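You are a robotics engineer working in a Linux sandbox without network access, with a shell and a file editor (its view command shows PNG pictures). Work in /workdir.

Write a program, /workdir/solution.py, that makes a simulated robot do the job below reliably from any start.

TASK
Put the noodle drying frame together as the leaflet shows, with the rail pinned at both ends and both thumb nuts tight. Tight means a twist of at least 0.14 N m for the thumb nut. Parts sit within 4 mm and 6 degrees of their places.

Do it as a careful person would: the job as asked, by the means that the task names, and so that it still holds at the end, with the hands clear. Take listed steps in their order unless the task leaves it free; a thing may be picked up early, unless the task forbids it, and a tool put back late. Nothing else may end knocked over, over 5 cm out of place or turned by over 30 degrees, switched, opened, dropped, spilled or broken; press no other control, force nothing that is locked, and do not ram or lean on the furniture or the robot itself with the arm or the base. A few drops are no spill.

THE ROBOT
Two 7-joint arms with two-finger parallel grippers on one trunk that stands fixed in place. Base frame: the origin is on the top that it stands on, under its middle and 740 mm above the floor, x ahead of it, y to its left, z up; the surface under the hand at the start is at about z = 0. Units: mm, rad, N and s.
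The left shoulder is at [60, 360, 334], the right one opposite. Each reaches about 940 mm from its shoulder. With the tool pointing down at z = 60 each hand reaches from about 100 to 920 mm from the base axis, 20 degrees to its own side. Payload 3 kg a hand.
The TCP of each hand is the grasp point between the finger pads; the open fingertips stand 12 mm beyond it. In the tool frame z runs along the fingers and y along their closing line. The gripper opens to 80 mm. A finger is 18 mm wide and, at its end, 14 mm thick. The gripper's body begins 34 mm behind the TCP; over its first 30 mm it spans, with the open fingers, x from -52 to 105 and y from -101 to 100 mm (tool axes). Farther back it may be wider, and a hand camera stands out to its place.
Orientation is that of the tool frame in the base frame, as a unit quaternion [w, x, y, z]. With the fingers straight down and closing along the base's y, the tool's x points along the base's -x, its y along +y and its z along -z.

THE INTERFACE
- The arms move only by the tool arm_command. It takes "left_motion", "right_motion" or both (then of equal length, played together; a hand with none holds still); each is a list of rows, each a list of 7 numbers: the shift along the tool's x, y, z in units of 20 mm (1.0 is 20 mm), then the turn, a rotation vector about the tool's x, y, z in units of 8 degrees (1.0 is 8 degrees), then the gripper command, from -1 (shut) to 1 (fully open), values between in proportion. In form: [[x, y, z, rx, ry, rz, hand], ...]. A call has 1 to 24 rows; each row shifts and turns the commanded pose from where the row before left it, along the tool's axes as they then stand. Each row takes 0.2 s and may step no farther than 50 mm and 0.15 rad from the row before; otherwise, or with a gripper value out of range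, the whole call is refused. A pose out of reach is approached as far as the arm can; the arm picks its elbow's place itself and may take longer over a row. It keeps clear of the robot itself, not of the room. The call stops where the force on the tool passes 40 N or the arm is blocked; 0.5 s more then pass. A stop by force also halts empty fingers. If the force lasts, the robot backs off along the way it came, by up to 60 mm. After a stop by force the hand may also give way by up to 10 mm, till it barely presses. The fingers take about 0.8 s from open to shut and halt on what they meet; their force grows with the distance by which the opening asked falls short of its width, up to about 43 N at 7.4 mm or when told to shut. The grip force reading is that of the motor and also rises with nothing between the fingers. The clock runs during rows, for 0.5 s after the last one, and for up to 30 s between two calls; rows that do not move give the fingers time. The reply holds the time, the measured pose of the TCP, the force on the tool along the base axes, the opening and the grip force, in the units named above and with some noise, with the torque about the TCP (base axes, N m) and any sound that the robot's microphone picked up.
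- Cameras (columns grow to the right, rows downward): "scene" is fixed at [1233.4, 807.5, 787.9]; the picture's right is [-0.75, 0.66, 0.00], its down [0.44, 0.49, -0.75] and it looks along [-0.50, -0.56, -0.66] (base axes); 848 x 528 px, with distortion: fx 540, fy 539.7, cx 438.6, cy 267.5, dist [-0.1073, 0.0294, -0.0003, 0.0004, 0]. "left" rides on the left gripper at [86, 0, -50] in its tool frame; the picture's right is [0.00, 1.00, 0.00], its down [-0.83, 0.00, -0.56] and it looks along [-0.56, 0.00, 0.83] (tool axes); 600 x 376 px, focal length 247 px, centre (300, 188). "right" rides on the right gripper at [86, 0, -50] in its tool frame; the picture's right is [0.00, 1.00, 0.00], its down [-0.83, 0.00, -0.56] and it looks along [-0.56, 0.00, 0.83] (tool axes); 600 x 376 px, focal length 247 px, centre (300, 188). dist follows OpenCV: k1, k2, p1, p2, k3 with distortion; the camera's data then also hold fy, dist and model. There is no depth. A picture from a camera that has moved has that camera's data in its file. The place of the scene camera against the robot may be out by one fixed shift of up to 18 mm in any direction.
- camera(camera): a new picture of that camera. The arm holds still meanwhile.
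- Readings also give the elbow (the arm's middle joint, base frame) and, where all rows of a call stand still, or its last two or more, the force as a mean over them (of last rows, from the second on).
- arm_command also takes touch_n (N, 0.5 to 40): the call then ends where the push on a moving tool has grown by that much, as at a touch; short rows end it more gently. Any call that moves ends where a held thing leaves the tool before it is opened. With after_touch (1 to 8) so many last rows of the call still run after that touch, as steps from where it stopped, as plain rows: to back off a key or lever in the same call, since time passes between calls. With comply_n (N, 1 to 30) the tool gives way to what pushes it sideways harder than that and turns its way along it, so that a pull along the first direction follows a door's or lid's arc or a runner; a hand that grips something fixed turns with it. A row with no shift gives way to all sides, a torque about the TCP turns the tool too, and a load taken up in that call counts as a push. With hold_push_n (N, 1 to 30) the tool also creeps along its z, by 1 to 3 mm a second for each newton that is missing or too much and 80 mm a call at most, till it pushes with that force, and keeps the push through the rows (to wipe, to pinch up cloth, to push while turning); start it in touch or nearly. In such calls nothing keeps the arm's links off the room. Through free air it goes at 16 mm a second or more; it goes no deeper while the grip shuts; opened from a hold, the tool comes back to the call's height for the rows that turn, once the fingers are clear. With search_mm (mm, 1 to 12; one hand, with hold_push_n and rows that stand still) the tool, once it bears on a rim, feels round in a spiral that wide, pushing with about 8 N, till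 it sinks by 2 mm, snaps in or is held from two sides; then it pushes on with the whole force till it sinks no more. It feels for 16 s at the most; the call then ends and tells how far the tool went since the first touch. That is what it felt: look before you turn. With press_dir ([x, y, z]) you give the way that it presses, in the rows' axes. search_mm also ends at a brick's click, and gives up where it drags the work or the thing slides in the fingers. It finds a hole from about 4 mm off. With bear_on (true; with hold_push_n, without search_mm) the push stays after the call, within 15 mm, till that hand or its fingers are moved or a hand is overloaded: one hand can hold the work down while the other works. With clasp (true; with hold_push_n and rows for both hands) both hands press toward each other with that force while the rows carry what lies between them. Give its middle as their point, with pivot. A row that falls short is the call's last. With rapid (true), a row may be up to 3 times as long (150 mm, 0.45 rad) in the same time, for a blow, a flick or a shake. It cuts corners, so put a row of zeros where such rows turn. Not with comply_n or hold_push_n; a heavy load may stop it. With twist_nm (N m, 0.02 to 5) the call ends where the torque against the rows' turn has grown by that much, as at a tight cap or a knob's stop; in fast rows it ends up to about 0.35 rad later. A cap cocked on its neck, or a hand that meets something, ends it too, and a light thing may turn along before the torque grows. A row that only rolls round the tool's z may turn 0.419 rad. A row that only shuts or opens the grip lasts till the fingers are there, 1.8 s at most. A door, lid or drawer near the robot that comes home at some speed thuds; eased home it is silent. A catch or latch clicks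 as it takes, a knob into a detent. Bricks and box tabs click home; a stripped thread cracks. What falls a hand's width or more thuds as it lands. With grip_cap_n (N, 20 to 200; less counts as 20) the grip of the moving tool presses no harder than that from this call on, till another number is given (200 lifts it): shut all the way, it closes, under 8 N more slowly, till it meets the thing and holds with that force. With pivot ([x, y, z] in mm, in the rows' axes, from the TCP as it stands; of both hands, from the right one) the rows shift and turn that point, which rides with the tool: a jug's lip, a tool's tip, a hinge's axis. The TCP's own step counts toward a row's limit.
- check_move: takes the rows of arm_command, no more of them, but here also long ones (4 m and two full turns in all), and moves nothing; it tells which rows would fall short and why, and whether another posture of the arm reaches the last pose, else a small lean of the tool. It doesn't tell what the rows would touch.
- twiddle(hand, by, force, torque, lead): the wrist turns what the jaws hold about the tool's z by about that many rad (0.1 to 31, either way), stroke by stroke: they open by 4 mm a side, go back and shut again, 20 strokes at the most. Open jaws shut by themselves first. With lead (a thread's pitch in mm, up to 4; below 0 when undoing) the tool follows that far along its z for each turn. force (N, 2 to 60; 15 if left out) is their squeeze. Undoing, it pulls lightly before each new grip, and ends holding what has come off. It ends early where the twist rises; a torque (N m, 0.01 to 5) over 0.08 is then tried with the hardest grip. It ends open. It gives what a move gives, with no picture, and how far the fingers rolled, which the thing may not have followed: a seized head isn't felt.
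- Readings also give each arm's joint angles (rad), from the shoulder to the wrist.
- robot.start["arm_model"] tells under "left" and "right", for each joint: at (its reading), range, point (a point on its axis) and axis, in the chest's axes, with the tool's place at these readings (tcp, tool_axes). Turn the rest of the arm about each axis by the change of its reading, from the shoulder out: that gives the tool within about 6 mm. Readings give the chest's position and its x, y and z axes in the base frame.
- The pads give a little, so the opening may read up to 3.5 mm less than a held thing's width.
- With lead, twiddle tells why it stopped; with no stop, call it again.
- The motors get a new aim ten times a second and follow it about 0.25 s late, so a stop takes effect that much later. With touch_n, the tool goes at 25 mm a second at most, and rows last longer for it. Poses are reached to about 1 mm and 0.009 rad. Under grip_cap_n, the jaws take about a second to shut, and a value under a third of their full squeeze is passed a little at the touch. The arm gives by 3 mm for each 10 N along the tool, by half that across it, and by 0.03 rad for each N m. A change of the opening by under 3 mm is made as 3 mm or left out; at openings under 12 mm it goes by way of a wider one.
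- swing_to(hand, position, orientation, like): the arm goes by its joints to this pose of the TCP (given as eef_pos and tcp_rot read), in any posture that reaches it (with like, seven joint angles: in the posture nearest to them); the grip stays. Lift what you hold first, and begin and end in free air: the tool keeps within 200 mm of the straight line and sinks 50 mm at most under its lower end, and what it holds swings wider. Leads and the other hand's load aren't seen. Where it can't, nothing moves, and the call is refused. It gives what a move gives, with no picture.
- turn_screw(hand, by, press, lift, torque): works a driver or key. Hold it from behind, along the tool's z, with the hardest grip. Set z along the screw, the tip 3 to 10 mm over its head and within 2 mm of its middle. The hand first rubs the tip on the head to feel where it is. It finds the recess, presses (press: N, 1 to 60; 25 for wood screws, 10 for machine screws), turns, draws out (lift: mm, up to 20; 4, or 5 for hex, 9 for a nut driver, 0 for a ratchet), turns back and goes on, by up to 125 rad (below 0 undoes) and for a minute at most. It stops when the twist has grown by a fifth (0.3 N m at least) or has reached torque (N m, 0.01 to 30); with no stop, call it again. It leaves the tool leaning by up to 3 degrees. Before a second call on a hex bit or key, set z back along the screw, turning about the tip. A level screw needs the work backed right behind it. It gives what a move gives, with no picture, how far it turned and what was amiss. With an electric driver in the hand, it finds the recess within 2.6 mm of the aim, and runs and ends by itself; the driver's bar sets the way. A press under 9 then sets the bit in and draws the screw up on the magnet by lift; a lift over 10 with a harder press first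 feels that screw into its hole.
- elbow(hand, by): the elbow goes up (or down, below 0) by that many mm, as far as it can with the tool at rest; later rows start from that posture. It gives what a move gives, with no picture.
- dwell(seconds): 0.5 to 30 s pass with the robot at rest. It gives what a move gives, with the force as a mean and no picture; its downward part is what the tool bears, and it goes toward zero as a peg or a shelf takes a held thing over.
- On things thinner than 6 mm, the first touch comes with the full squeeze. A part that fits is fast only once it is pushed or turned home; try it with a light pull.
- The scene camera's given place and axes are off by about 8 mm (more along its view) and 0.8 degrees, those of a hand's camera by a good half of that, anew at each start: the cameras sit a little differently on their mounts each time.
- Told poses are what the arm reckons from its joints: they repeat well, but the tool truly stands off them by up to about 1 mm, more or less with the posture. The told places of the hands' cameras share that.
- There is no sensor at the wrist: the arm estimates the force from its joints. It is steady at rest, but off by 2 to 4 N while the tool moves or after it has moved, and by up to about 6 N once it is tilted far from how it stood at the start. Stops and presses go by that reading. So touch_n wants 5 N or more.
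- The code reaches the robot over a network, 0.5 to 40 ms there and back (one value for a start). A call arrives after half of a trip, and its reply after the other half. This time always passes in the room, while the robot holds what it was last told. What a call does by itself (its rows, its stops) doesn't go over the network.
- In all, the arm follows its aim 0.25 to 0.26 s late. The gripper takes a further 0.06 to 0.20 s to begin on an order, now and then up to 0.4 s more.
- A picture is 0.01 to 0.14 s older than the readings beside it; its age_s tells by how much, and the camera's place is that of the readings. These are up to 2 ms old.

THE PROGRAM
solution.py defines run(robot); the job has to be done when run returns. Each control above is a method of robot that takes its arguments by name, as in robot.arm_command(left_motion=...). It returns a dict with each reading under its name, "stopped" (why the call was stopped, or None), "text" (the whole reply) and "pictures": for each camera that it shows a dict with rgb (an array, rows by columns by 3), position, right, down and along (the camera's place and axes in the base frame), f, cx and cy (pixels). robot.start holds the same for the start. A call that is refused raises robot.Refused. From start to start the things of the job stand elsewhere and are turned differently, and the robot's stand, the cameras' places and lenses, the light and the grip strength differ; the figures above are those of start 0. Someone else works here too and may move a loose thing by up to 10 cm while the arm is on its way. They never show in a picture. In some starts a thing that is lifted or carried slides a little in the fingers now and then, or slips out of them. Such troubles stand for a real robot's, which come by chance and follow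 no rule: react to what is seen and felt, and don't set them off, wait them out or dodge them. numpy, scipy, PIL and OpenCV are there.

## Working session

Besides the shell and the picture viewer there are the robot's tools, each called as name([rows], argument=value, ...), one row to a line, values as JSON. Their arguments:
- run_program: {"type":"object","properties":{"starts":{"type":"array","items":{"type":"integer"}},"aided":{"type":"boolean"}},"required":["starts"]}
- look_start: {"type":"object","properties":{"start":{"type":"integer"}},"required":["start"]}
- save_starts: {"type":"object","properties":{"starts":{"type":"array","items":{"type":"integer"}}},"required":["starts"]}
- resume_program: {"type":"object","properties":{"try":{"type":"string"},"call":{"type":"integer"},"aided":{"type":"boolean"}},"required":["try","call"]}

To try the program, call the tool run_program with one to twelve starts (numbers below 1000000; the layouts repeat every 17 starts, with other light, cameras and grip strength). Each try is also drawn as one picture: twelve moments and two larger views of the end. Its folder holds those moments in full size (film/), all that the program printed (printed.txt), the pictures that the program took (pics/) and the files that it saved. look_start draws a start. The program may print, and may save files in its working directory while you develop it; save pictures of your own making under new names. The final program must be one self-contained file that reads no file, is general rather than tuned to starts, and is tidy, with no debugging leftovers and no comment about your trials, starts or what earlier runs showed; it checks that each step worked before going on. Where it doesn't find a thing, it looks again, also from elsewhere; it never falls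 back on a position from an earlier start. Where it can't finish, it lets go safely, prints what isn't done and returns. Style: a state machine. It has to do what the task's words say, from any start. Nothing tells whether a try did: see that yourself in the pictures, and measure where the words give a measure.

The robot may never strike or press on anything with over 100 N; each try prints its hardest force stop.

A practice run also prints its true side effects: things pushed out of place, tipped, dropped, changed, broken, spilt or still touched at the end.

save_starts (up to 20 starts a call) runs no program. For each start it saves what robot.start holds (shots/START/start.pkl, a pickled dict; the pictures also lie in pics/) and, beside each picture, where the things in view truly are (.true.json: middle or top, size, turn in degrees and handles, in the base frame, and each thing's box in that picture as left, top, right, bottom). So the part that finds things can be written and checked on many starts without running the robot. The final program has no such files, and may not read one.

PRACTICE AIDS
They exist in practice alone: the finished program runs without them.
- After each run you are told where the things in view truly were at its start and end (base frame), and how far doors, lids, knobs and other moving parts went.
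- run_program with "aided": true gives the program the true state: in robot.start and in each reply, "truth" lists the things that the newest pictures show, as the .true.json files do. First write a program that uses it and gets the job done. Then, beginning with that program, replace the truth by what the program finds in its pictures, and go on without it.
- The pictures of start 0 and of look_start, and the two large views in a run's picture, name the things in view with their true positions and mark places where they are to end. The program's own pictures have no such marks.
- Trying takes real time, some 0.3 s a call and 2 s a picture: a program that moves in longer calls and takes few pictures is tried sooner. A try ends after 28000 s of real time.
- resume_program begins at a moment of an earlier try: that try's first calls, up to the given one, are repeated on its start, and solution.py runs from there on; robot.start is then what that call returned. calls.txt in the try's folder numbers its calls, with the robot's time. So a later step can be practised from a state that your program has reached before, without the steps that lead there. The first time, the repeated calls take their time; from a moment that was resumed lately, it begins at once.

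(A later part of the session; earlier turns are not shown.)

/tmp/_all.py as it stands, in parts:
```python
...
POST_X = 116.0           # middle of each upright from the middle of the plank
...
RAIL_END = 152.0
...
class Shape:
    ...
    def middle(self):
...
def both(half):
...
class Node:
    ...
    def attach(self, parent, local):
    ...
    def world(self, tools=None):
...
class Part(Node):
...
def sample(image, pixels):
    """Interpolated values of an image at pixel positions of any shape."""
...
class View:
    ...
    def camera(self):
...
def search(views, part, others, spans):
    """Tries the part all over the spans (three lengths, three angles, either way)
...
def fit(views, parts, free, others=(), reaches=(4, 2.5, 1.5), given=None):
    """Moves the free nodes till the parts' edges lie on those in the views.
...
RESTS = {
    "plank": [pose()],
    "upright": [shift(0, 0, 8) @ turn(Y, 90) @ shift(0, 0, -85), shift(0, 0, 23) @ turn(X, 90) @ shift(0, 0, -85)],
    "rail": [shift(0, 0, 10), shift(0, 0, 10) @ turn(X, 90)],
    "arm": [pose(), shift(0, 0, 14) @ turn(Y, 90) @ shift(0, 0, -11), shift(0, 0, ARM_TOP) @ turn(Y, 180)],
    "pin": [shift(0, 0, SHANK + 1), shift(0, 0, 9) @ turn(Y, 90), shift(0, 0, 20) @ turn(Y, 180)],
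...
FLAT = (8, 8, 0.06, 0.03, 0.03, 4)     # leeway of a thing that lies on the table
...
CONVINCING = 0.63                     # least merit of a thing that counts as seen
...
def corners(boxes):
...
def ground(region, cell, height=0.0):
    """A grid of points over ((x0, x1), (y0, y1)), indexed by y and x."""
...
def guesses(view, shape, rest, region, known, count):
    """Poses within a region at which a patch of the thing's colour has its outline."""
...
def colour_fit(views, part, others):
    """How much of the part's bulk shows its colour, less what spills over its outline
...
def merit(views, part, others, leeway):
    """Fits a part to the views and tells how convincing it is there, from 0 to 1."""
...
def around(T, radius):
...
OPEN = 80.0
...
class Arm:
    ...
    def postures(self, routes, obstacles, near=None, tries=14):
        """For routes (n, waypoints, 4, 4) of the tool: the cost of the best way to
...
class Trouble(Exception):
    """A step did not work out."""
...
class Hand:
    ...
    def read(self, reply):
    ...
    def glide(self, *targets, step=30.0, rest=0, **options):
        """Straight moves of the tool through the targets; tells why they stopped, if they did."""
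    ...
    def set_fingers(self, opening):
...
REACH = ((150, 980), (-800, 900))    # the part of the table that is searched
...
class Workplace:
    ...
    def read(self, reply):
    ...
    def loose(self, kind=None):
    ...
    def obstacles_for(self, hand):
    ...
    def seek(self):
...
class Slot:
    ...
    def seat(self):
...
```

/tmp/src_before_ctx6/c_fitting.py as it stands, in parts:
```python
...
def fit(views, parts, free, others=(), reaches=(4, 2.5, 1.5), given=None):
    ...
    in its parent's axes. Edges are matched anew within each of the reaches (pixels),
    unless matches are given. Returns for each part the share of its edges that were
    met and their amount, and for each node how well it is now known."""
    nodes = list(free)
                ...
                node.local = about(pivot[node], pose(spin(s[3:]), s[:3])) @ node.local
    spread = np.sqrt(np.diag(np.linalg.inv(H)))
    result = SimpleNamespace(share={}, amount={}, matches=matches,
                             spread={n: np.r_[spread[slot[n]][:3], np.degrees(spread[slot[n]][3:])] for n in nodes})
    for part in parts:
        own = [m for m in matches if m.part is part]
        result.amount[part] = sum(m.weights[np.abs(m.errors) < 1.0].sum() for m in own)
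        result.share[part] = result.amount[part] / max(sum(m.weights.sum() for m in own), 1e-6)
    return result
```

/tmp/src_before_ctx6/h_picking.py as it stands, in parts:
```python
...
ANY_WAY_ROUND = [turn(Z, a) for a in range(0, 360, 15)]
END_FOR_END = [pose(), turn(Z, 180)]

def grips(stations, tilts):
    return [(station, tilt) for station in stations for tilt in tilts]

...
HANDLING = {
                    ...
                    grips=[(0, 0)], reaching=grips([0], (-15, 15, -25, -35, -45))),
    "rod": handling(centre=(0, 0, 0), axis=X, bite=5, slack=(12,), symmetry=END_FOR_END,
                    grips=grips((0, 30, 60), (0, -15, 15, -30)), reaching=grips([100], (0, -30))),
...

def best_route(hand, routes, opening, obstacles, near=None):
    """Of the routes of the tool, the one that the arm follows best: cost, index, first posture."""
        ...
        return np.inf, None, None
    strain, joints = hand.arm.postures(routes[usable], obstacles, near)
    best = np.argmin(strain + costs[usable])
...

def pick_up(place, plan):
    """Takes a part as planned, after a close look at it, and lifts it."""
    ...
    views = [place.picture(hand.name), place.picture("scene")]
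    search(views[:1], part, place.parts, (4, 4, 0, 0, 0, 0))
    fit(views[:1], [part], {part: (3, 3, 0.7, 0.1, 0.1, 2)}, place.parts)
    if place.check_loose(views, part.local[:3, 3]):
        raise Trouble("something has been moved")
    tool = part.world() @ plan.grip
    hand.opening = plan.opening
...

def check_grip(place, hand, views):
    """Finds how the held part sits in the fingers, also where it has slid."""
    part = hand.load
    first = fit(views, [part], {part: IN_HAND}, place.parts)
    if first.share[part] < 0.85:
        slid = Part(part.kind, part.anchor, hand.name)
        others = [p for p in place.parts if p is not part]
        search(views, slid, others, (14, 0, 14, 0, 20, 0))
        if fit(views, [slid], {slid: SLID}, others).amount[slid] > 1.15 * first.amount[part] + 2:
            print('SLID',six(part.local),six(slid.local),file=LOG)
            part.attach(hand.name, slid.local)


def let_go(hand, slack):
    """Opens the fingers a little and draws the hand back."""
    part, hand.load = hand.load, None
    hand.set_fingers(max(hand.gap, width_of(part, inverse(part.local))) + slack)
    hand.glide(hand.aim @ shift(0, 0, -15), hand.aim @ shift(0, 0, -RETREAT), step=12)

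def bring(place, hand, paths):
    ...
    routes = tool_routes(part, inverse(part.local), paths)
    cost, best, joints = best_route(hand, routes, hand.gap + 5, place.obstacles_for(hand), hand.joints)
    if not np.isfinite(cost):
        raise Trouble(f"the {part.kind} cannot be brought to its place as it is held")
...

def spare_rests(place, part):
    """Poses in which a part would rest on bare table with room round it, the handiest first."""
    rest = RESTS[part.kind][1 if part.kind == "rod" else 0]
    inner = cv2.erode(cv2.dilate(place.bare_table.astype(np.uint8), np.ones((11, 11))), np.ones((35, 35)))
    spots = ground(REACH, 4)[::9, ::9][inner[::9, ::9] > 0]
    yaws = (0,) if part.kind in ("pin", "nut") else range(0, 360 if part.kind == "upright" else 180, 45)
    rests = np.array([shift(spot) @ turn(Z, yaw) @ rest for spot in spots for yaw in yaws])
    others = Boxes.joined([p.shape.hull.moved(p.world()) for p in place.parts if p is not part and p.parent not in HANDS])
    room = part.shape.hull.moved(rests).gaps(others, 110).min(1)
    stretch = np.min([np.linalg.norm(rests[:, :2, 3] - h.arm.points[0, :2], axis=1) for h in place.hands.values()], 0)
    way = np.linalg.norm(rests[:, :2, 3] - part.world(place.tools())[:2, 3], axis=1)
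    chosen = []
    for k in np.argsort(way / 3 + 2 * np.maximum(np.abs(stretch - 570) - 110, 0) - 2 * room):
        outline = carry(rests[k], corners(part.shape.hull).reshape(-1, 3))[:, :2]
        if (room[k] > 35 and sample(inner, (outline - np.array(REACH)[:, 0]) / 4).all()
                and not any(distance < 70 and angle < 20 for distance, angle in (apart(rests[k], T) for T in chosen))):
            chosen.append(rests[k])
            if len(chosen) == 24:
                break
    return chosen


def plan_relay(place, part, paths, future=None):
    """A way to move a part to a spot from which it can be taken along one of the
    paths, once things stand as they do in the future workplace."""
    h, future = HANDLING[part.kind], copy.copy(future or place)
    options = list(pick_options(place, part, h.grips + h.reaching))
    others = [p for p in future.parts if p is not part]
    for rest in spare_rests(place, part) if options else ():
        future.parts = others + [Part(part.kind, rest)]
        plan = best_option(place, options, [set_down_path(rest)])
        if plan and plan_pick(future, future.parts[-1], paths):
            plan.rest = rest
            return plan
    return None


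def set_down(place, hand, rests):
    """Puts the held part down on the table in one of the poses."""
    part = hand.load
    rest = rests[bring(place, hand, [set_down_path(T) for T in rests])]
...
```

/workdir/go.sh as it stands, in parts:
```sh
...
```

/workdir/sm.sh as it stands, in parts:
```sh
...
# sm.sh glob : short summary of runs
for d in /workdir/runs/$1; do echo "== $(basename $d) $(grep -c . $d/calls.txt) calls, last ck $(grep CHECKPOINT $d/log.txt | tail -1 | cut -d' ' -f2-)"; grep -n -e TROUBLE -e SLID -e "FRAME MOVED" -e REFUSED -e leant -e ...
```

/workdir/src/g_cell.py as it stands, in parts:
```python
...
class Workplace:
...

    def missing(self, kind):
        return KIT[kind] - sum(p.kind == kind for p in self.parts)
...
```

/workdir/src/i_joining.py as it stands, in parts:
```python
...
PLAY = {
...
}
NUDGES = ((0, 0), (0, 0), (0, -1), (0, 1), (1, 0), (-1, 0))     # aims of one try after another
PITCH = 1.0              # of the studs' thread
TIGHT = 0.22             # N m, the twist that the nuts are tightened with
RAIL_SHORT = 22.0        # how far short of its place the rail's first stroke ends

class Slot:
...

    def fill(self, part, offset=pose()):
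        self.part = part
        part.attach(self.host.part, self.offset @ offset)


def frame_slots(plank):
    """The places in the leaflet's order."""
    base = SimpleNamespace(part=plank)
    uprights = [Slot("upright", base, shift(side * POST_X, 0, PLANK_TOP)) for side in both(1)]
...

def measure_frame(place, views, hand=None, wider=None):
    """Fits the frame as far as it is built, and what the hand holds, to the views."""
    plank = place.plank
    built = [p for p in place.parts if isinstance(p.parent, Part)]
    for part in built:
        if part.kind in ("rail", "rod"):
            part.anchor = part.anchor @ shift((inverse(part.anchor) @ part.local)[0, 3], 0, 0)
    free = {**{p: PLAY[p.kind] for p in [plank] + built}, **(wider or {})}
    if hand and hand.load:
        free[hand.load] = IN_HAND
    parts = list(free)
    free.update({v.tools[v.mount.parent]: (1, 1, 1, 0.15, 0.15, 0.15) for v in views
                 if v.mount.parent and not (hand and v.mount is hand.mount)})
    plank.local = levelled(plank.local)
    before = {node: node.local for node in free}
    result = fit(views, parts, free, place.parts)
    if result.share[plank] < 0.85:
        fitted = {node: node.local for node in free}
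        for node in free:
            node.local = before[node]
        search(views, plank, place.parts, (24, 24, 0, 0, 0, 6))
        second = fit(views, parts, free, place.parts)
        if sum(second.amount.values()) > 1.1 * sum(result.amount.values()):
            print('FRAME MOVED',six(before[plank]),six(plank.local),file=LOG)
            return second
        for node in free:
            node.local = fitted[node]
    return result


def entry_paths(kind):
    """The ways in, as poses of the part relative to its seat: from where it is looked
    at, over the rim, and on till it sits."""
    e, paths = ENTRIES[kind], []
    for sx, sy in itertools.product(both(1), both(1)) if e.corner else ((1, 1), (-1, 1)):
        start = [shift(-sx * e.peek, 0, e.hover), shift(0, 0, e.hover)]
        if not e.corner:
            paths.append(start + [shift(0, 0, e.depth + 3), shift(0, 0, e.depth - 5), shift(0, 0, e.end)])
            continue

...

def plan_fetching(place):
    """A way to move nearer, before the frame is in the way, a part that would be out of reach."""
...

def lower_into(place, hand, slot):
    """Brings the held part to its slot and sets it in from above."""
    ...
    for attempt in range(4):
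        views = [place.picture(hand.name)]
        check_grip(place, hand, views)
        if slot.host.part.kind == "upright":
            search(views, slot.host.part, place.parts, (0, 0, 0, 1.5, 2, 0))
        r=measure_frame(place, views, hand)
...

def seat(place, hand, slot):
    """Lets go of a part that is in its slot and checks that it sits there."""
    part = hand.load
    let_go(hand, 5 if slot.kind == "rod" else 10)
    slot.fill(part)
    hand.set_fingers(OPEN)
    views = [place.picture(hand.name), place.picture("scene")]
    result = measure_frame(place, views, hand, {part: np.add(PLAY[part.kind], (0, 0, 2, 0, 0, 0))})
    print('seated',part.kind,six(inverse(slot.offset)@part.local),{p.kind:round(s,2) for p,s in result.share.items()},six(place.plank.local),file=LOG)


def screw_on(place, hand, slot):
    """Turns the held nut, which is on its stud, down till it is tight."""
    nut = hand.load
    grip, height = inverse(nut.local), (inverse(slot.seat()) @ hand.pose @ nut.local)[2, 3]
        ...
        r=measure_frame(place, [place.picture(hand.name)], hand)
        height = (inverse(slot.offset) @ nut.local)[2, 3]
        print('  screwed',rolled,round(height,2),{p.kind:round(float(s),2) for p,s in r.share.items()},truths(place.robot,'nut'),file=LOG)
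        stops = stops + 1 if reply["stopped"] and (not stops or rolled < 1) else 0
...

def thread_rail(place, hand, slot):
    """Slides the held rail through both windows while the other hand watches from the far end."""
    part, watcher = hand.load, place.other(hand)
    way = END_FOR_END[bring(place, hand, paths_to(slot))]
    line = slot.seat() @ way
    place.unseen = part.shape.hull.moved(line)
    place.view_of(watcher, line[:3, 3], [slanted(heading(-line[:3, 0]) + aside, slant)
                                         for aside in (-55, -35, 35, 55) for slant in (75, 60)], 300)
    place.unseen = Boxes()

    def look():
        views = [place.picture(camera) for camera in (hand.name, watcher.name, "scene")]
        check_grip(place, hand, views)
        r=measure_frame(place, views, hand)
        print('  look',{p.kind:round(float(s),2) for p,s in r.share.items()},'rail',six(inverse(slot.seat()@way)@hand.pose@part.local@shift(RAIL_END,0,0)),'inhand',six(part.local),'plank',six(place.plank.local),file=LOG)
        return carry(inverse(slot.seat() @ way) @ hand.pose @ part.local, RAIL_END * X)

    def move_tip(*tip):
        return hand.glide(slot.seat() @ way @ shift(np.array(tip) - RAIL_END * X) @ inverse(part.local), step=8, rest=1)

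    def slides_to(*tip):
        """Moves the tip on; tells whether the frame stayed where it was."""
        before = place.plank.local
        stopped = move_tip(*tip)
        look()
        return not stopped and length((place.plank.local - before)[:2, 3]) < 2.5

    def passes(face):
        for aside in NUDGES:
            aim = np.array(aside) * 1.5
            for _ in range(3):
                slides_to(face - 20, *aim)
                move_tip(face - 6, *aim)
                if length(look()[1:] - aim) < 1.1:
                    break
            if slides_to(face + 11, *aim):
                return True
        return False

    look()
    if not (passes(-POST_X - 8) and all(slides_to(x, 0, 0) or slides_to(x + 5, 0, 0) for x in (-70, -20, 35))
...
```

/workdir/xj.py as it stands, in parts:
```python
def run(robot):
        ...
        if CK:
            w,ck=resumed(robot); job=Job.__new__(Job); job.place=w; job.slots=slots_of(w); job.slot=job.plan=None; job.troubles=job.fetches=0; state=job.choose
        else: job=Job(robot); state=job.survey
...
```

```bash
cd /workdir && python3 - <<'EOF'
def sub(f,a,b,n=1):
    s=open(f).read(); assert s.count(a)>=1,(f,a); assert n!=1 or s.count(a)==1,(f,a,s.count(a)); open(f,'w').write(s.replace(a,b))
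def between(f,a,b,new):
    s=open(f).read(); i=s.index(a); j=s.index(b,i) if b else len(s); open(f,'w').write(s[:i]+new+s[j:])
F='src/h_picking.py'
sub(F,'slack=(12,), symmetry','slack=(12, 5), symmetry')
sub(F,'''END_FOR_END = [pose(), turn(Z, 180)]

def grips''','''END_FOR_END = [pose(), turn(Z, 180)]


def grips''')
sub(F,'''def best_route(hand, routes, opening, obstacles, near=None):''','''def best_route(hand, routes, opening, obstacles, near=None, tries=14):''')
sub(F,'''hand.arm.postures(routes[usable], obstacles, near)''','''hand.arm.postures(routes[usable], obstacles, near, tries)''')
sub(F,'''place.obstacles_for(hand), hand.joints)
    if not np.isfinite(cost):''','''place.obstacles_for(hand), hand.joints, 40)
    if not np.isfinite(cost):''')
between(F,"def spare_rests(place, part):","def set_down(place, hand, rests):",'''def spare_rests(place, part):
    """Poses in which a part would rest on bare table with room round it, the handiest first."""
    rest = RESTS[part.kind][1 if part.kind == "rod" else 0]
    inner = cv2.erode(cv2.dilate(place.bare_table.astype(np.uint8), np.ones((11, 11))), np.ones((35, 35)))
    spots = ground(REACH, 4)[::9, ::9][inner[::9, ::9] > 0]
    yaws = (0,) if part.kind in ("pin", "nut") else range(0, 360 if part.kind == "upright" else 180, 45)
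    rests = np.array([shift(spot) @ turn(Z, yaw) @ rest for spot in spots for yaw in yaws])
    others = Boxes.joined([p.shape.hull.moved(p.world()) for p in place.parts if p is not part and p.parent not in HANDS])
    room = part.shape.hull.moved(rests).gaps(others, 80).min(1)
    stretch = np.min([np.linalg.norm(rests[:, :2, 3] - h.arm.points[0, :2], axis=1) for h in place.hands.values()], 0)
    way = np.linalg.norm(rests[:, :2, 3] - part.world(place.tools())[:2, 3], axis=1)
    chosen = []
    for k in np.argsort(way / 4 + 2 * np.maximum(np.abs(stretch - 570) - 110, 0) - 2 * room):
        outline = carry(rests[k], corners(part.shape.hull).reshape(-1, 3))[:, :2]
        if (room[k] > 35 and sample(inner, (outline - np.array(REACH)[:, 0]) / 4).all()
                and not any(distance < 90 and angle < 20 for distance, angle in (apart(rests[k], T) for T in chosen))):
            chosen.append(rests[k])
            if len(chosen) == 60:
                break
    return chosen


def plan_relay(place, part, paths, future=None, limit=np.inf):
    """A way to move a part to a spot from which it can be taken along one of the paths
    for less than the limit, once things stand as they do in the future workplace."""
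    h, future = HANDLING[part.kind], copy.copy(future or place)
    options = list(pick_options(place, part, h.grips + h.reaching))
    others = [p for p in future.parts if p is not part]
    plans = []
    for rest in spare_rests(place, part) if options else ():
        future.parts = others + [Part(part.kind, rest)]
        plan = best_option(place, options, [set_down_path(rest)])
        onward = plan and plan_pick(future, future.parts[-1], paths)
        if onward and onward.cost < limit:
            plan.rest, plan.cost = rest, plan.cost + onward.cost
            plans.append(plan)
            if len(plans) == 4:
                break
    return min(plans, key=lambda plan: plan.cost, default=None)


''')
F='src/i_joining.py'
between(F,"def plan_fetching(place):","def lower_into(",'''def pairings(place, slots):
    """Shares loose parts out among slots: (part, slot, plan), without a plan where it is out of reach."""
    parts = place.loose(slots[0].kind)
    plans = [[plan_pick(place, part, paths_to(slot)) for slot in slots] for part in parts]
    costs = np.reshape([[plan.cost if plan else 30.0 for plan in row] for row in plans], (len(parts), len(slots)))
    return [(parts[i], slots[j], plans[i][j]) for i, j in zip(*linear_sum_assignment(costs))]


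def plan_fetching(place):
    """A way to move nearer, before the frame is in the way, a part that would be hard to reach."""
    for kind in ("nut", "pin", "arm"):
        future, slots = foresee(place, kind)
        for part, slot, direct in pairings(future, slots):
            if not direct or direct.cost > AWKWARD:
                plan = plan_relay(place, part, paths_to(slot), future, direct.cost - 1 if direct else np.inf)
                if plan:
                    return plan
    return None


def plan_step(place, slots):
    """The way to fill one of the slots, the harder of two first, else to bring a part nearer."""
    for first in range(0, len(slots), 2):
        ready = [(plan, slot) for _, slot, plan in pairings(place, slots[first:first + 2]) if plan]
        if ready:
            return (min if len(slots) > 2 else max)(ready, key=lambda pair: pair[0].cost)
    for slot, part in itertools.product(slots, place.loose(slots[0].kind)):
        plan = plan_relay(place, part, paths_to(slot))
        if plan:
            return plan, slot
    raise Trouble(f"no {slots[0].kind} can be taken to its place")


''')
sub(F,'''RAIL_SHORT = 22.0 ''','''AWKWARD = 3.5            # cost of a plan that is worth avoiding
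RAIL_SHORT = 22.0 ''')
EOF
cat > t_.py <<'EOF'
from off import *
import time
w=offline(f'runs/024_start3/ck_08.pkl'); slots=slots_of(w)
t=time.time(); p,sl=plan_step(w,[x for x in slots if x.kind=='nut' and not x.part]); print(p.hand.name,p.cost,p.rest[:3,3],time.time()-t)
for s in (0,3,4,5,6):
    w=offline(f'runs/024_start{s}/ck_00.pkl'); t=time.time()
    print(s,six(w.plank.local))
    for k in range(6):
        p=plan_fetching(w)
        if not p: break
        print('  fetch',p.part.kind,p.hand.name,p.part.local[:2,3].round(),'->',p.rest[:2,3].round(),round(p.cost,1),round(time.time()-t)); p.part.attach(None,p.rest)
    for kind in ('upright','rail','pin','arm','nut'):
        f,sl=foresee(w,kind); print('  ',kind,[(pl and (pl.hand.name,round(float(pl.cost),1))) for _,_,pl in pairings(f,sl)],end='')
    print(round(time.time()-t))
EOF
python3 t_.py
```

```text
right 4.235031559776068 [690. 100.   0.] 19.293963193893433
0 [640.18 121.26  -0.07   0.01  -0.    83.99]
  fetch nut left [838.  87.] -> [510. 460.] 1.5 5
  fetch nut left [870.  23.] -> [438. 640.] 4.8 10
   upright [('left', 0.4), ('left', 0.3)]   rail [None]   pin [('left', 0.7), None]   arm [('left', 0.2), ('left', 0.2)]   nut [('left', 0.1), ('left', 0.2)]19
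3 [562.85 115.33  -0.04  -0.06  -0.02  85.43]
  fetch nut right [814. -42.] -> [ 546. -440.] 0.9 3
  fetch nut right [830.  15.] -> [ 690. -476.] 3.3 7
   upright [('left', 0.5), ('left', 0.4)]   rail [('right', 1.7)]   pin [('right', 1.6), ('left', 0.9)]   arm [('left', 0.3), ('left', 0.2)]   nut [('right', 0.2), ('right', 1.4)]21
4 [ 385.08 -126.8    -0.11   -0.06   -0.07   95.72]
  fetch nut right [ 583. -216.] -> [ 366. -728.] 0.3 4
  fetch arm left [287. 416.] -> [474. 532.] 3.9 13
   upright [('right', 1.3), ('right', 2.7)]   rail [('right', 3.8)]   pin [('right', 0.9), ('right', 1.2)]   arm [('right', 1.0), ('left', 0.6)]   nut [('left', 0.7), ('right', 0.2)]27
5 [590.94 135.07  -0.11  -0.01  -0.01 104.35]
  fetch nut left [804.  59.] -> [438. 640.] 1.1 6
  fetch pin left [880. 317.] -> [ 438. -224.] 1.1 30
   upright [('left', 0.3), ('left', 0.4)]   rail [None]   pin [('left', 0.3), ('right', 0.6)]   arm [('left', 1.7), ('left', 0.2)]   nut [('left', 0.2), ('left', 1.4)]42
6 [642.89 163.95  -0.07   0.01  -0.05  97.32]
  fetch nut right [823. -24.] -> [ 618. -440.] 1.3 4
  fetch nut left [807.  97.] -> [690. 640.] 0.5 8
  fetch pin left [861. 126.] -> [402. -44.] 0.8 23
   upright [('left', 0.3), ('left', 0.3)]   rail [('right', 1.4)]   pin [('right', 0.6), ('left', 0.7)]   arm [('left', 0.2), ('left', 0.1)]   nut [('right', 0.1), ('left', 0.1)]35
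```

```bash
cd /workdir && cat > t_.py <<'EOF'
from off import *
import time
w=offline(f'runs/024_start0/ck_00.pkl')
for k in range(6):
    p=plan_fetching(w)
    if not p: break
    p.part.attach(None,p.rest)
print([(p.kind,p.local[:2,3].round().tolist()) for p in w.parts])
f,sl=foresee(w,'pin')
for part,slot,pl in pairings(f,sl):
    print(part.local[:3,3],slot.seat()[:3,3],pl and (pl.hand.name,pl.cost))
    h=HANDLING['pin']
    print([(o.hand.name,round(float(o.cost),1)) for o in pick_options(w,part,h.grips+h.reaching)])
    for x in sl: print('   ',[(lambda p:p and (p.hand.name,round(float(p.cost),1)))(plan_pick(f,part,paths_to(x)))])
f,sl=foresee(w,'rail'); r=w.loose('rail')[0]
t=time.time(); p=plan_relay(f,r,paths_to(sl[0])); print(six(r.local),p and (p.hand.name,p.cost,six(p.rest)),time.time()-t)
EOF
python3 t_.py
```

```text
[('leaflet', [420.0, 150.0]), ('plank', [640.0, 121.0]), ('block', [826.0, 170.0]), ('upright', [798.0, 434.0]), ('upright', [808.0, 326.0]), ('rail', [750.0, 127.0]), ('arm', [656.0, 550.0]), ('arm', [669.0, 644.0]), ('rod', [657.0, -141.0]), ('rod', [629.0, -265.0]), ('rod', [648.0, -182.0]), ('rod', [619.0, -308.0]), ('rod', [638.0, -224.0]), ('pin', [833.0, 272.0]), ('pin', [783.0, 144.0]), ('nut', [510.0, 460.0]), ('nut', [438.0, 640.0])]
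[833.15 271.54  29.  ] [654.22 254.51 105.94] ('left', np.float64(0.7188611366640227))
[('left', 0.9), ('left', 0.5), ('left', 1.1), ('left', 1.3), ('left', 1.8), ('left', 1.9), ('left', 2.2)]
    [None]
    [('left', 0.7)]
[783.36 143.67   8.99] [626.15 -12.02 105.92] None
[]
    [None]
    [('left', 4.3)]
[749.71 126.66   9.97  -0.02  -0.01  86.96] ('left', np.float64(2.7947265106464103), array([618., 712.,  10.,   0.,   0.,   0.])) 1.608712911605835
```

```bash
cd /workdir && python3 -c "
from dev import *
for t in truth(0): print(t['name'],t['centre'],t.get('yaw_deg',''))
" | head -30; grep -n -e "   = v" runs/024_start0/log.txt | head -14 | tr '\n' ' '; cat > t_.py <<'EOF'
from off import *
w=offline(f'runs/024_start0/ck_00.pkl')
ims=[]
for n in ('v001l','v002l','v003r','v008s'):
    v,_=withstate(f'runs/024_start0/{n}.pkl'); ims.append(fitin(draw(v,w.parts[1:],2),700))
save(ims)
EOF
python3 t_.py && echo ok
```

```text
drying rod [611.0, -346.0, 16.0] 
drying rod [620.0, -307.0, 16.0] 
drying rod [631.0, -264.0, 16.0] 
drying rod [640.0, -223.0, 16.0] 
drying rod [650.0, -182.0, 16.0] 
drying rod [659.0, -141.0, 16.0] 
frame plank [641.0, 121.0, 14.0] 
frame rail [750.0, 127.0, 10.0] 
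frame upright [710.0, 417.0, 8.0] 
frame upright [718.0, 329.0, 8.0] 
locking pin [787.0, 139.0, 9.0] 
locking pin [833.0, 271.0, 24.0] 
notched arm [657.0, 548.0, 11.0] 
notched arm [669.0, 643.0, 11.0] 
thumb nut [838.0, 87.0, 8.0] 
thumb nut [870.0, 23.0, 8.0] 
9:   = v001l 12:   = v002l 16:   = v003r 19:   = v004r 22:   = v005r 25:   = v006r 28:   = v007r 32:   = v008s 35:   = v009l 38:   = v010l 41:   = v011l 46:   = v012l 48:   = v013s 53:   = v014r ok
```

View /workdir/v/a.png

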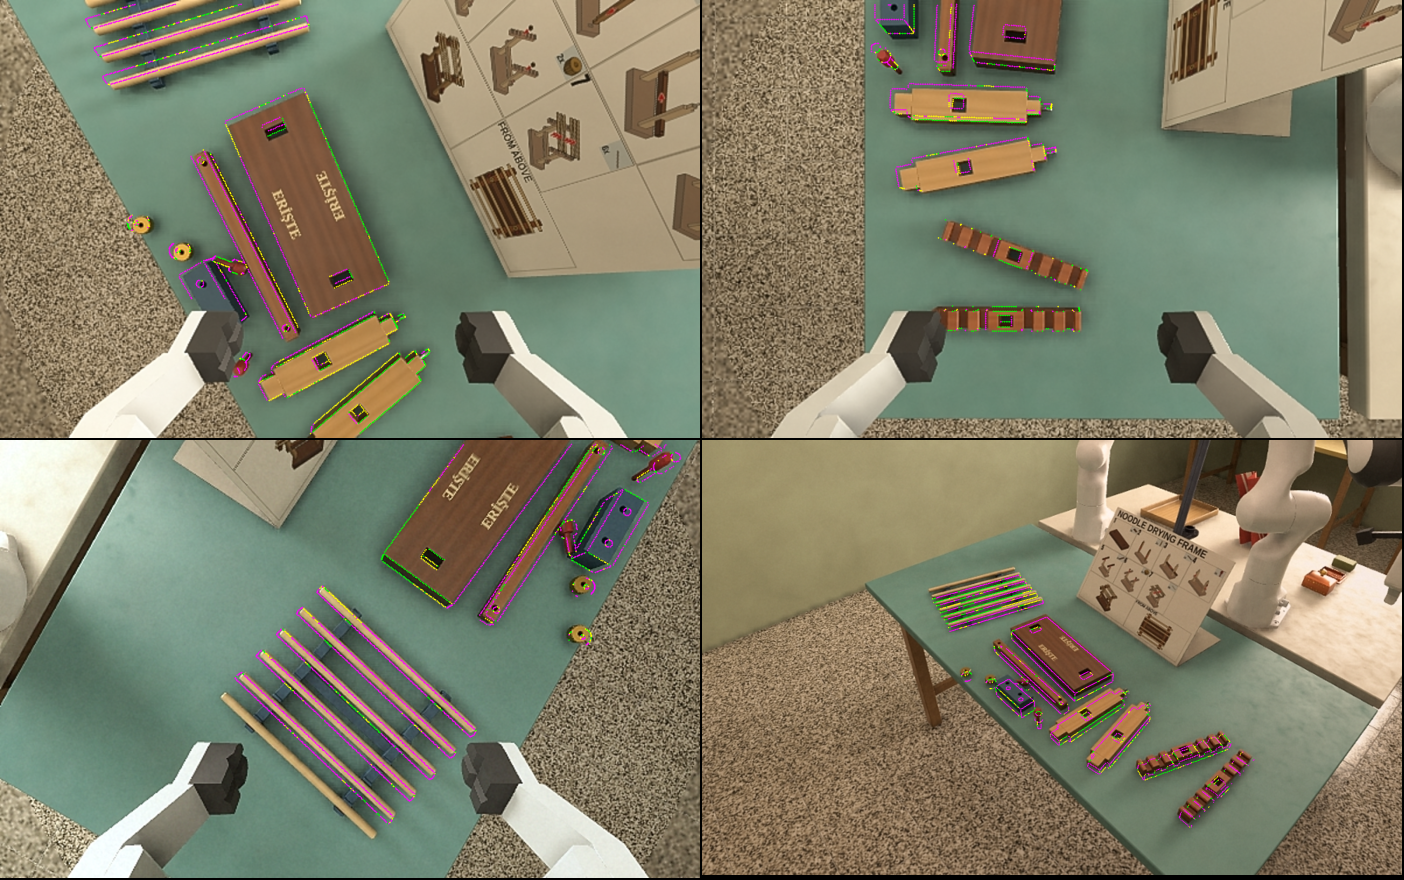

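```bash
cd /workdir && python3 - <<'EOF'
def sub(f,a,b,n=1):
    s=open(f).read(); assert s.count(a)>=1,(f,a); assert n!=1 or s.count(a)==1,(f,a,s.count(a)); open(f,'w').write(s.replace(a,b))
def between(f,a,b,new):
    s=open(f).read(); i=s.index(a); j=s.index(b,i) if b else len(s); open(f,'w').write(s[:i]+new+s[j:])
F='src/h_picking.py'
sub(F,'''def pick_up(place, plan):''','''def search_close(views, part, others, spans):
    """A search in close views, which do not show the ends of a rod."""
    before = part.local
    search(views, part, others, spans)
    if part.kind == "rod":
        part.local = part.local @ shift((inverse(part.local) @ before)[0, 3], 0, 0)


def pick_up(place, plan):''')
sub(F,'''    search(views[:1], part, place.parts, (4, 4, 0, 0, 0, 0))
    fit(views[:1], [part], {part: (3, 3, 0.7, 0.1, 0.1, 2)}, place.parts)
    if place.check_loose(views, part.local[:3, 3]):
        raise Trouble("something has been moved")
''','''    search_close(views[:1], part, place.parts, (4, 4, 0, 0, 0, 0))
    fit(views[:1], [part], {part: (1.5, 1.5, 0.7, 0.1, 0.1, 2)}, place.parts)
    if place.check_loose(views, part.local[:3, 3]):
        raise Trouble("something has been moved")
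''')
between(F,"def check_grip(place, hand, views):","def let_go(",'''def check_grip(place, hand, views):
    """Finds how the held part sits in the fingers, also where it has slid; tells whether it was seen."""
    part = hand.load
    first = fit(views, [part], {part: IN_HAND}, place.parts)
    if first.share[part] < 0.85:
        slid = Part(part.kind, part.anchor, hand.name)
        others = [p for p in place.parts if p is not part]
        search_close(views, slid, others, (14, 0, 14, 0, 20, 0))
        second = fit(views, [slid], {slid: SLID}, others)
        if second.amount[slid] > 1.15 * first.amount[part] + 2:
            print('SLID',six(part.local),six(slid.local),first.share[part],second.share[slid],file=LOG)
            part.attach(hand.name, slid.local)
            return second.share[slid] > 0.5
    print('  grip',part.kind,round(first.share[part],2),round(first.amount[part]),file=LOG)
    return first.share[part] > 0.5


''')
between(F,"def set_down(place, hand, rests):",None,'''def set_down(place, hand, rests):
    """Puts the held part down on the table in one of the poses."""
    part = hand.load
    rest = rests[bring(place, hand, [set_down_path(T) for T in rests])]
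    seen = check_grip(place, hand, [place.picture(hand.name)])
    tool = rest @ inverse(part.local)
    stopped = hand.glide(shift(0, 0, -1) @ tool, step=4, touch_n=7, rest=1)
    if seen and stopped and hand.pose[2, 3] > tool[2, 3] + 4:
        hand.glide(shift(0, 0, HOVER) @ tool, step=12)
        place.bare_table &= np.linalg.norm(ground(REACH, 4) - rest[:3, 3], axis=2) > 60
        raise Trouble(f"something is in the way where the {part.kind} was to be put down")
    let_go(hand, 12)
    part.attach(None, rest)
    if not seen:
        place.forget(part)
''')

F='src/i_joining.py'
between(F,"def measure_frame(","def entry_paths(",'''def measure_frame(place, views, hand=None, wider=None):
    """Fits the frame as far as it is built, and what the hand holds, to the views."""
    plank, built = place.plank, place.built()
    for part in built:
        if part.kind in ("rail", "rod"):
            part.anchor = part.anchor @ shift((inverse(part.anchor) @ part.local)[0, 3], 0, 0)
    free = {p: PLAY[p.kind] for p in [plank] + built}
    if hand and hand.load:
        free[hand.load] = IN_HAND
    free.update(wider or {})
    parts = list(free)
    free.update({v.tools[v.mount.parent]: (1, 1, 1, 0.15, 0.15, 0.15) for v in views
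                 if v.mount.parent and not (hand and v.mount is hand.mount)})
    plank.local = levelled(plank.local)
    before = {node: node.local for node in free}

    def restore(poses):
        for node in free:
            node.local = poses[node]

    result = fit(views, parts, free, place.parts)
    if result.share[plank] < 0.85:
        fitted = {node: node.local for node in free}
        restore(before)
        search(views, plank, place.parts, (24, 24, 0, 0, 0, 6))
        second = fit(views, parts, free, place.parts)
        if sum(second.amount.values()) > 1.1 * sum(result.amount.values()):
            print('FRAME MOVED',six(before[plank]),six(plank.local),file=LOG)
            result = second
        else:
            restore(fitted)
    if result.share[plank] < 0.55:
        print('LOST FRAME',result.share[plank],result.amount[plank],file=LOG)
        restore(before)
        raise Trouble("the frame is not where it was")
    return result


''')
sub(F,'''        views = [place.picture(hand.name)]
        check_grip(place, hand, views)
        if slot.host''','''        views = [place.picture(hand.name)]
        if not check_grip(place, hand, views):
            raise Trouble(f"the {part.kind} does not sit in the fingers as it should")
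        if slot.host''')
between(F,"def seat(place, hand, slot):","def screw_on(",'''def seat(place, hand, slot):
    """Lets go of a part that is in its slot and checks that it sits there."""
    part = hand.load
    let_go(hand, 5 if slot.kind == "rod" else 10)
    slot.fill(part)
    hand.set_fingers(OPEN)
    views = [place.picture(hand.name), place.picture("scene")]
    result = measure_frame(place, views, hand, {part: np.add(PLAY[part.kind], (0, 0, 2, 0, 0, 0))})
    print('seated',part.kind,six(inverse(slot.offset)@part.local),{p.kind:round(s,2) for p,s in result.share.items()},round(result.share[part],2),six(place.plank.local),file=LOG)
    if result.share[part] < 0.55 or slot.error()[2] > ASTRAY:
        raise Trouble(f"the {part.kind} does not sit in its place")


''')
sub(F,'''    def fill(self, part, offset=pose()):
        self.part = part
        part.attach(self.host.part, self.offset @ offset)
''','''    def fill(self, part, offset=pose()):
        self.part = part
        part.attach(self.host.part, self.offset @ offset)

    def error(self):
        """How far the part stands from its place."""
        return (inverse(self.offset) @ self.part.local)[:3, 3]
''')
sub(F,'''        height = (inverse(slot.offset) @ nut.local)[2, 3]
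''','''        height = slot.error()[2]
''')
sub(F,'''AWKWARD = 3.5 ''','''ASTRAY = 2.7             # how far from its place a part is set right
AWKWARD = 3.5 ''')
between(F,"def thread_rail(place, hand, slot):",None,'''def thread_rail(place, hand, slot):
    """Slides the held rail through both windows while the other hand watches from the far end."""
    part, watcher = hand.load, place.other(hand)
    way = END_FOR_END[bring(place, hand, paths_to(slot))]
    line = slot.seat() @ way
    place.unseen = part.shape.hull.moved(line)
    place.view_of(watcher, line[:3, 3], [slanted(heading(-line[:3, 0]) + aside, slant)
                                         for aside in (-55, -35, 35, 55) for slant in (75, 60)], 300)
    place.unseen = Boxes()

    def rail_at(x=None):
        """The point of the rail's axis that is so far along its place, else its tip."""
        rail = inverse(slot.seat() @ way) @ hand.pose @ part.local
        return carry(rail, (RAIL_END if x is None else x - rail[0, 3]) * X)

    def look():
        views = [place.picture(camera) for camera in (hand.name, watcher.name, "scene")]
        check_grip(place, hand, views)
        r=measure_frame(place, views, hand, {part: PIVOTING})
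        part.anchor = part.local
        print('  look',{p.kind:round(float(s),2) for p,s in r.share.items()},'tip',rail_at(),'w1',rail_at(-POST_X)[1:],'inhand',six(part.local),'plank',six(place.plank.local),file=LOG)

    def move_tip(*tip):
        """Once the rail is well through the first window, it is steered about that."""
        bearing = np.r_[-POST_X, np.clip(rail_at(-POST_X)[1:], -2, 2)]
        rail = shift(tip) @ aligned(X, tip - bearing if tip[0] > 0 else X) @ shift(-RAIL_END, 0, 0)
        return hand.glide(slot.seat() @ way @ rail @ inverse(part.local), step=8, rest=1)

    def slides_to(*tip):
        """Moves the tip on; tells whether the frame stayed where it was."""
        before = place.plank.local
        stopped = move_tip(*tip)
        look()
        return not stopped and length((place.plank.local - before)[:2, 3]) < 2.5

    def passes(face):
        for aside in NUDGES:
            aim = np.array(aside) * 1.5
            for _ in range(3):
                slides_to(face - 20, *aim)
                slides_to(face - 6, *aim)
                if length(rail_at()[1:] - aim) < 1.1:
                    break
            if slides_to(face + 11, *aim):
                return True
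        return False

    look()
    if not (passes(-POST_X - 8) and all(slides_to(x, 0, 0) or slides_to(x + 5, 0, 0) for x in (-70, -20, 35))
            and passes(POST_X - 8)):
        move_tip(-POST_X - 45, 0, 0)
        raise Trouble("the rail does not go through the windows")
    move_tip(RAIL_END - RAIL_SHORT, 0, 0)
    let_go(hand, 14)
    slot.fill(part, way @ shift(-RAIL_SHORT, 0, 0))


def centre_rail(place, hand, slot):
    """Takes the rail by the end that it was pushed in by, and slides it to the middle."""
    part, watcher = slot.part, place.other(hand)
    grip = inverse(part.world()) @ hand.aim
    grip = shift(-RAIL_END - 5, 0, fingertip_depth(25) - 8) @ pose(grip[:3, :3])
    for _ in range(5):
        views = [place.picture(camera) for camera in (hand.name, watcher.name, "scene")]
        search(views, part, place.parts, (8, 0, 0, 0, 0, 0))
        r=measure_frame(place, views, hand)
        push = (inverse(part.local) @ slot.offset)[0, 3] - 1
        print('  centre',push+1,{p.kind:round(float(s),2) for p,s in r.share.items()},six(part.local),file=LOG)
        if abs(push) < 1.2:
            return
        tool = part.world() @ grip
        hand.glide(tool @ shift(0, 0, -RETREAT), tool, step=9, rest=1)
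        hand.set_fingers(0)
        part.local = part.local @ shift(push, 0, 0)
        hand.glide(part.world() @ grip, step=4, rest=1)
        hand.set_fingers(34)
        hand.glide(hand.aim @ shift(0, 0, -RETREAT), step=12)
    raise Trouble("the rail does not stay in the middle")


# ----------------------------------------------------------------------------
# Checking the frame
# ----------------------------------------------------------------------------

def look_at_frame(place):
    """Pictures of the frame from over both of its ends and from the scene camera."""
    frame, views = place.plank.local, []
    for side in both(1):
        outward = side * frame[:3, 0]
        directions = [slanted(heading(-outward) + aside, slant) for aside in (-40, 0, 40) for slant in (25, 40)]
        for hand in sorted(place.hands.values(), key=lambda h: (h.parked, -h.side * outward[1])):
            try:
                place.park(place.other(hand))
                views.append(place.view_of(hand, carry(frame, (side * 40, 0, 170)), directions, 300))
                break
            except Trouble:
                continue
    return views + [place.picture("scene")]


def locate_frame(place, views):
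    """Finds the plank, with all that is on it, also where it has been moved."""
    plank, before = place.plank, place.plank.local
    if merit(views, plank, place.parts, PLAY["plank"]) > 0.8:
        return
    others = [p for p in place.parts if p is not plank and p not in place.built()]
    trials = []
    for T in [before] + [T for view in views for _, T in guesses(view, plank.shape, pose(), around(before, 150), others, 2)]:
        plank.local = T if T[:3, 0] @ before[:3, 0] > 0 else T @ turn(Z, 180)
        search(views, plank, place.parts, (30, 30, 0, 0, 0, 5))
        trials.append((merit(views, plank, place.parts, FLAT), plank.local))
    score, plank.local = max(trials, key=lambda trial: trial[0])
    print('LOCATE',six(before),six(plank.local),np.round([t[0] for t in trials],2),file=LOG)
    if score < CONVINCING:
        plank.local = before
        raise Trouble("the plank is not in view")


def inspect_frame(place, slots):
    """Measures the frame afresh; tells which of the filled slots have lost their
    parts and which have them out of place."""
    height = max(corners(p.shape.hull.moved(p.world()))[..., 2].max() for p in [place.plank] + place.built())
    place.unseen = Boxes.spanning((both(210), both(160), (0, height))).moved(place.plank.local)
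    views = look_at_frame(place)
    locate_frame(place, views)
    place.unseen = Boxes()
    for slot in slots:
        if slot.kind in ("rod", "rail"):
            search(views, slot.part, place.parts, (45, 0, 0, 0, 0, 0))
    result = measure_frame(place, views)
    place.check_loose(views)
    gone = []
    for slot in slots:
        colour, shown = colour_fit(views, slot.part, place.parts)
        print('  inspect',slot.kind,six(inverse(slot.offset)@slot.part.local),round(result.share[slot.part],2),round(result.amount[slot.part]),np.round([colour,shown],2),file=LOG)
        if shown > 0.3 and np.sqrt(colour * result.share[slot.part]) < 0.55:
            gone.append(slot)
    print('  plank',six(place.plank.local),result.share[place.plank],file=LOG)
    return gone, [slot for slot in slots if slot not in gone and length(slot.error()) > ASTRAY]
''')
sub(F,'''NUDGES = (''','''PIVOTING = (0.7, 0.3, 0.7, 0.25, 1.2, 0.25)                     # leeway of the rail in the fingers
NUDGES = (''')
sub('src/g_cell.py','''    def missing(self, kind):''','''    def built(self):
        return [p for p in self.parts if isinstance(p.parent, Part)]

    def missing(self, kind):''')
EOF
grep -n "rod" runs/024_start6/log.txt | grep -i truth | head -2; ls runs/024_start6/film | head -20; ls runs/024_start6/pics | head -5
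```

```text
00_0s.png
01_139s.png
02_217s.png
03_237s.png
04_299s.png
05_378s.png
06_586s.png
07_825s.png
08_904s.png
09_953s.png
10_986s.png
11_1019s.png
000_left.json
000_left.png
000_right.json
000_right.png
000_scene.json
```

```bash
cd /workdir && grep -h -e "  aim" -e screwed -e "^seated" runs/024_start*/log.txt | python3 -c "
import sys,re,collections
d=collections.defaultdict(list)
for l in sys.stdin:
    for k,v in re.findall(r\"'(\w+)': (?:np.float64\()?([\d.]+)\",l.split('}')[0]): d[(l.split()[0],k)].append(float(v))
for k in sorted(d): print(k,len(d[k]),sorted(d[k])[:8])
"
cat > src/j_job.py <<'EOF'
# ----------------------------------------------------------------------------
# The job as a state machine: each state does one step and returns the next state
# ----------------------------------------------------------------------------

class Job:
    PATIENCE = 8        # troubles in a row after which the job is given up
    CORRECTIONS = 5     # inspections that may find fault with the frame

    def __init__(self, robot):
        self.robot, self.place = robot, Workplace(robot)
        self.slots, self.slot, self.plan = [], None, None
        self.troubles = self.fetches = self.corrections = 0
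        self.inspected = False

    def run(self, state):
        while state:
            try:
                print('STATE',state.__name__,file=LOG)
                state = state()
            except (Trouble, self.robot.Refused) as trouble:
                print(f"Trouble: {trouble}.")
                print('TROUBLE',trouble,file=LOG)
                self.troubles += 1
                state = self.recover if self.troubles <= self.PATIENCE else self.give_up

    def empty(self):
        return [slot for slot in self.slots if not slot.part]

    def holder(self):
        return next((hand for hand in self.place.hands.values() if hand.load), None)

    def survey(self):
        self.place.survey(self.troubles)
        self.slots, self.troubles = frame_slots(self.place.plank), 0
        return self.choose

    def choose(self):
        place, empty = self.place, self.empty()
        if not empty:
            return self.finish if self.inspected else self.inspect
        if self.holder():
            return self.join if self.slot in empty and self.troubles < 2 else self.put_aside
        if place.last_seen is not None or any(place.missing(slot.kind) for slot in empty):
            place.seek()
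        self.plan, self.slot = empty == self.slots and self.fetches < 6 and plan_fetching(place), None
        if self.plan:
            self.fetches += 1
        else:
            self.plan, self.slot = plan_step(place, [slot for slot in empty if slot.kind == empty[0].kind])
        print('PLAN',self.plan.part.kind,self.plan.hand.name,round(self.plan.cost,2),self.plan.part.local[:3,3],six(self.plan.grip),self.plan.rest is not None and self.plan.rest[:3,3],'cpu',round(_time.process_time(),1),file=LOG)
        return self.pick

    def pick(self):
        pick_up(self.place, self.plan)
        return self.join if self.slot else self.relay

    def relay(self):
        set_down(self.place, self.holder(), [self.plan.rest])
        return self.choose

    def put_aside(self):
        hand = self.holder()
        self.place.park(self.place.other(hand))
        set_down(self.place, hand, spare_rests(self.place, hand.load))
        return self.choose

    def join(self):
        place, hand, slot = self.place, self.holder(), self.slot
        self.inspected = False
        place.park(place.other(hand))
        check_grip(place, hand, [place.picture(hand.name)])
        if slot.kind == "rail":
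            thread_rail(place, hand, slot)
            centre_rail(place, hand, slot)
        else:
            lower_into(place, hand, slot)
            (screw_on if slot.kind == "nut" else seat)(place, hand, slot)
        self.troubles = 0
        return self.choose

    def recover(self):
        """Gives up what has slipped out of the fingers; then all is looked at afresh."""
        hand = self.holder()
        if hand and hand.gap < 3:
            self.place.forget(hand.load)
            hand.load = None
            hand.glide(hand.aim @ shift(0, 0, -RETREAT), step=12)
        elif hand:
            hand.held_width = hand.gap
        return self.inspect if self.slots else self.survey

    def inspect(self):
        place = self.place
        gone, astray = inspect_frame(place, [slot for slot in self.slots if slot.part])
        self.corrections += bool(gone or astray)
        if self.corrections > self.CORRECTIONS:
            return self.give_up
        for slot in gone:
            place.forget(slot.part)
            slot.part = None
        for slot in astray:
            if slot.kind in ("rod", "pin", "arm"):
                slot.part.attach(None, slot.part.world())
                slot.part = None
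        self.inspected = not (gone or astray)
        return self.choose

    def finish(self):
        for hand in self.place.hands.values():
            self.place.park(hand)
        print("The frame is together.")

    def give_up(self):
        """Puts down what is held, clears the hands away and tells what is not done."""
        place, hand = self.place, self.holder()
        steps = [self.put_aside] * bool(hand) + [functools.partial(place.park, h) for h in place.hands.values()]
        for step in steps:
            try:
                step()
            except (Trouble, self.robot.Refused) as trouble:
                print(f"Trouble: {trouble}.")
        undone = [slot.kind for slot in self.slots if not slot.part or length(slot.error()) > ASTRAY]
        print("Not done:", ", ".join(undone) if undone else "the last check of the frame" if self.slots else "all of it")


def run(robot):
    job = Job(robot)
    job.run(job.survey)
EOF
python3 - <<'EOF'
def sub(f,a,b,n=1):
    s=open(f).read(); assert s.count(a)>=1,(f,a); assert n!=1 or s.count(a)==1,(f,a,s.count(a)); open(f,'w').write(s.replace(a,b))
sub('/workdir/src/i_joining.py','''        if plan:
            return plan, slot
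    raise''','''        if plan:
            return plan, None
    raise''')
sub('/workdir/xj.py',"job.troubles=job.fetches=0;","job.troubles=job.fetches=job.corrections=0; job.inspected=False; job.robot=robot;")
EOF
sed -i 's/-e TROUBLE -e SLID/-e TROUBLE -e SLID -e LOOSE -e LOCATE -e "LOST FRAME"/' sm.sh; ./go.sh 15 - 4
```

```text
('aim', 'arm') 35 [0.0, 0.0, 0.0, 0.0, 0.0, 0.0, 0.0, 0.0]
('aim', 'nut') 25 [0.0, 0.0, 0.0, 0.0, 0.0, 0.0, 0.0, 0.0]
('aim', 'pin') 43 [0.0, 0.0, 0.0, 0.0, 0.0, 0.0, 0.0, 0.0]
('aim', 'plank') 63 [0.0, 0.0, 0.0, 0.0, 0.0, 0.0, 0.0, 0.0]
('aim', 'rail') 43 [0.65, 0.79, 0.86, 0.86, 0.87, 0.88, 0.91, 0.92]
('aim', 'rod') 18 [0.98, 0.99, 0.99, 0.99, 1.0, 1.0, 1.0, 1.0]
('aim', 'upright') 63 [0.0, 0.0, 0.0, 0.0, 0.0, 0.0, 0.0, 0.66]
('screwed', 'arm') 31 [0.0, 0.0, 0.0, 0.0, 0.0, 0.58, 0.8, 0.83]
('screwed', 'nut') 31 [0.5, 0.74, 0.78, 0.79, 0.8, 0.8, 0.83, 0.83]
('screwed', 'pin') 31 [0.0, 0.0, 0.0, 0.0, 0.0, 0.0, 0.0, 0.0]
('screwed', 'plank') 31 [0.83, 0.83, 0.88, 0.88, 0.91, 0.91, 0.92, 0.92]
('screwed', 'rail') 31 [0.57, 0.7, 0.75, 0.75, 0.76, 0.77, 0.79, 0.81]
('screwed', 'upright') 31 [0.0, 0.0, 0.0, 0.0, 0.0, 0.62, 0.8, 0.84]
('seated', 'arm') 26 [0.0, 0.61, 0.65, 0.65, 0.69, 0.73, 0.84, 0.87]
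('seated', 'nut') 18 [0.0, 0.0, 0.66, 0.7, 0.78, 0.8, 0.81, 0.86]
('seated', 'pin') 34 [0.0, 0.0, 0.0, 0.0, 0.0, 0.0, 0.0, 0.0]
('seated', 'plank') 42 [0.84, 0.88, 0.91, 0.92, 0.94, 0.94, 0.95, 0.95]
('seated', 'rail') 34 [0.84, 0.84, 0.86, 0.88, 0.89, 0.89, 0.89, 0.89]
('seated', 'rod') 18 [0.71, 0.89, 0.89, 0.91, 0.93, 0.94, 0.95, 0.95]
('seated', 'upright') 42 [0.77, 0.78, 0.82, 0.82, 0.86, 0.87, 0.88, 0.88]
2350 lines
```

```bash
cd /workdir && for s in 0 1 3 4 5 6; do echo $s $(grep -h -e "  aim" runs/024_start$s/log.txt | grep -o "'plank': [0-9.]*" | cut -d' ' -f2 | sort -n | head -14 | tr '\n' ' '); done
python3 - <<'EOF'
def sub(f,a,b,n=1):
    s=open(f).read(); assert s.count(a)>=1,(f,a); assert n!=1 or s.count(a)==1,(f,a,s.count(a)); open(f,'w').write(s.replace(a,b))
F='/workdir/src/c_fitting.py'
sub(F,'''    result = SimpleNamespace(share={}, amount={}, matches=matches,
                             spread={n: np.r_[spread[slot[n]][:3], np.degrees(spread[slot[n]][3:])] for n in nodes})
''','''    result = SimpleNamespace(share={}, amount={}, absent={}, matches=matches)
''')
sub(F,'''    spread = np.sqrt(np.diag(np.linalg.inv(H)))
''','')
sub(F,'''        result.amount[part] = sum(m.weights[np.abs(m.errors) < 1.0].sum() for m in own)
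        result.share[part] = result.amount[part] / max(sum(m.weights.sum() for m in own), 1e-6)
''','''        expected = sum(m.weights.sum() for m in own)
        result.amount[part] = sum(m.weights[np.abs(m.errors) < 1.0].sum() for m in own)
        result.share[part] = result.amount[part] / max(expected, 1e-6)
        result.absent[part] = expected > 12 and result.share[part] < 0.5
''')
sub(F,'''    unless matches are given. Returns for each part the share of its edges that were
    met and their amount, and for each node how well it is now known."""''','''    unless matches are given. Returns for each part the share and the amount of its
    edges that were met, and whether it is plainly not there."""''')
F='/workdir/src/i_joining.py'
sub(F,"    if result.share[plank] < 0.55:","    if result.absent[plank]:")
sub(F,"    if result.share[part] < 0.55 or slot","    if result.absent[part] or slot")
F='/workdir/src/h_picking.py'
sub(F,"return second.share[slid] > 0.5","return not second.absent[slid]")
sub(F,"return first.share[part] > 0.5","return not first.absent[part]")
sub(F,"also where it has slid; tells whether it was seen.","also where it has slid; tells whether it could.")
EOF
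grep -n "spread" src/*.py; ./go.sh 15 - 4
```

```text
0 0.0 0.0 0.0 0.0 0.0 0.0 0.0 0.0 0.0 0.0 0.0 0.0
1
3 0.9 0.9 0.92 1.0 1.0 1.0 1.0
4 0.91 0.95 1.0 1.0 1.0 1.0 1.0 1.0 1.0 1.0 1.0 1.0 1.0 1.0
5 0.83 0.84 0.92 0.95 1.0 1.0 1.0 1.0 1.0 1.0 1.0 1.0 1.0 1.0
6 0.9 0.91 0.99 0.99 1.0 1.0 1.0 1.0 1.0 1.0 1.0 1.0 1.0 1.0
src/b_shapes.py:88:        """Points spread evenly through the solid."""
src/c_fitting.py:53:        """The picture's edges as vectors at twice their angle, spread over blur pixels."""
2350 lines
```

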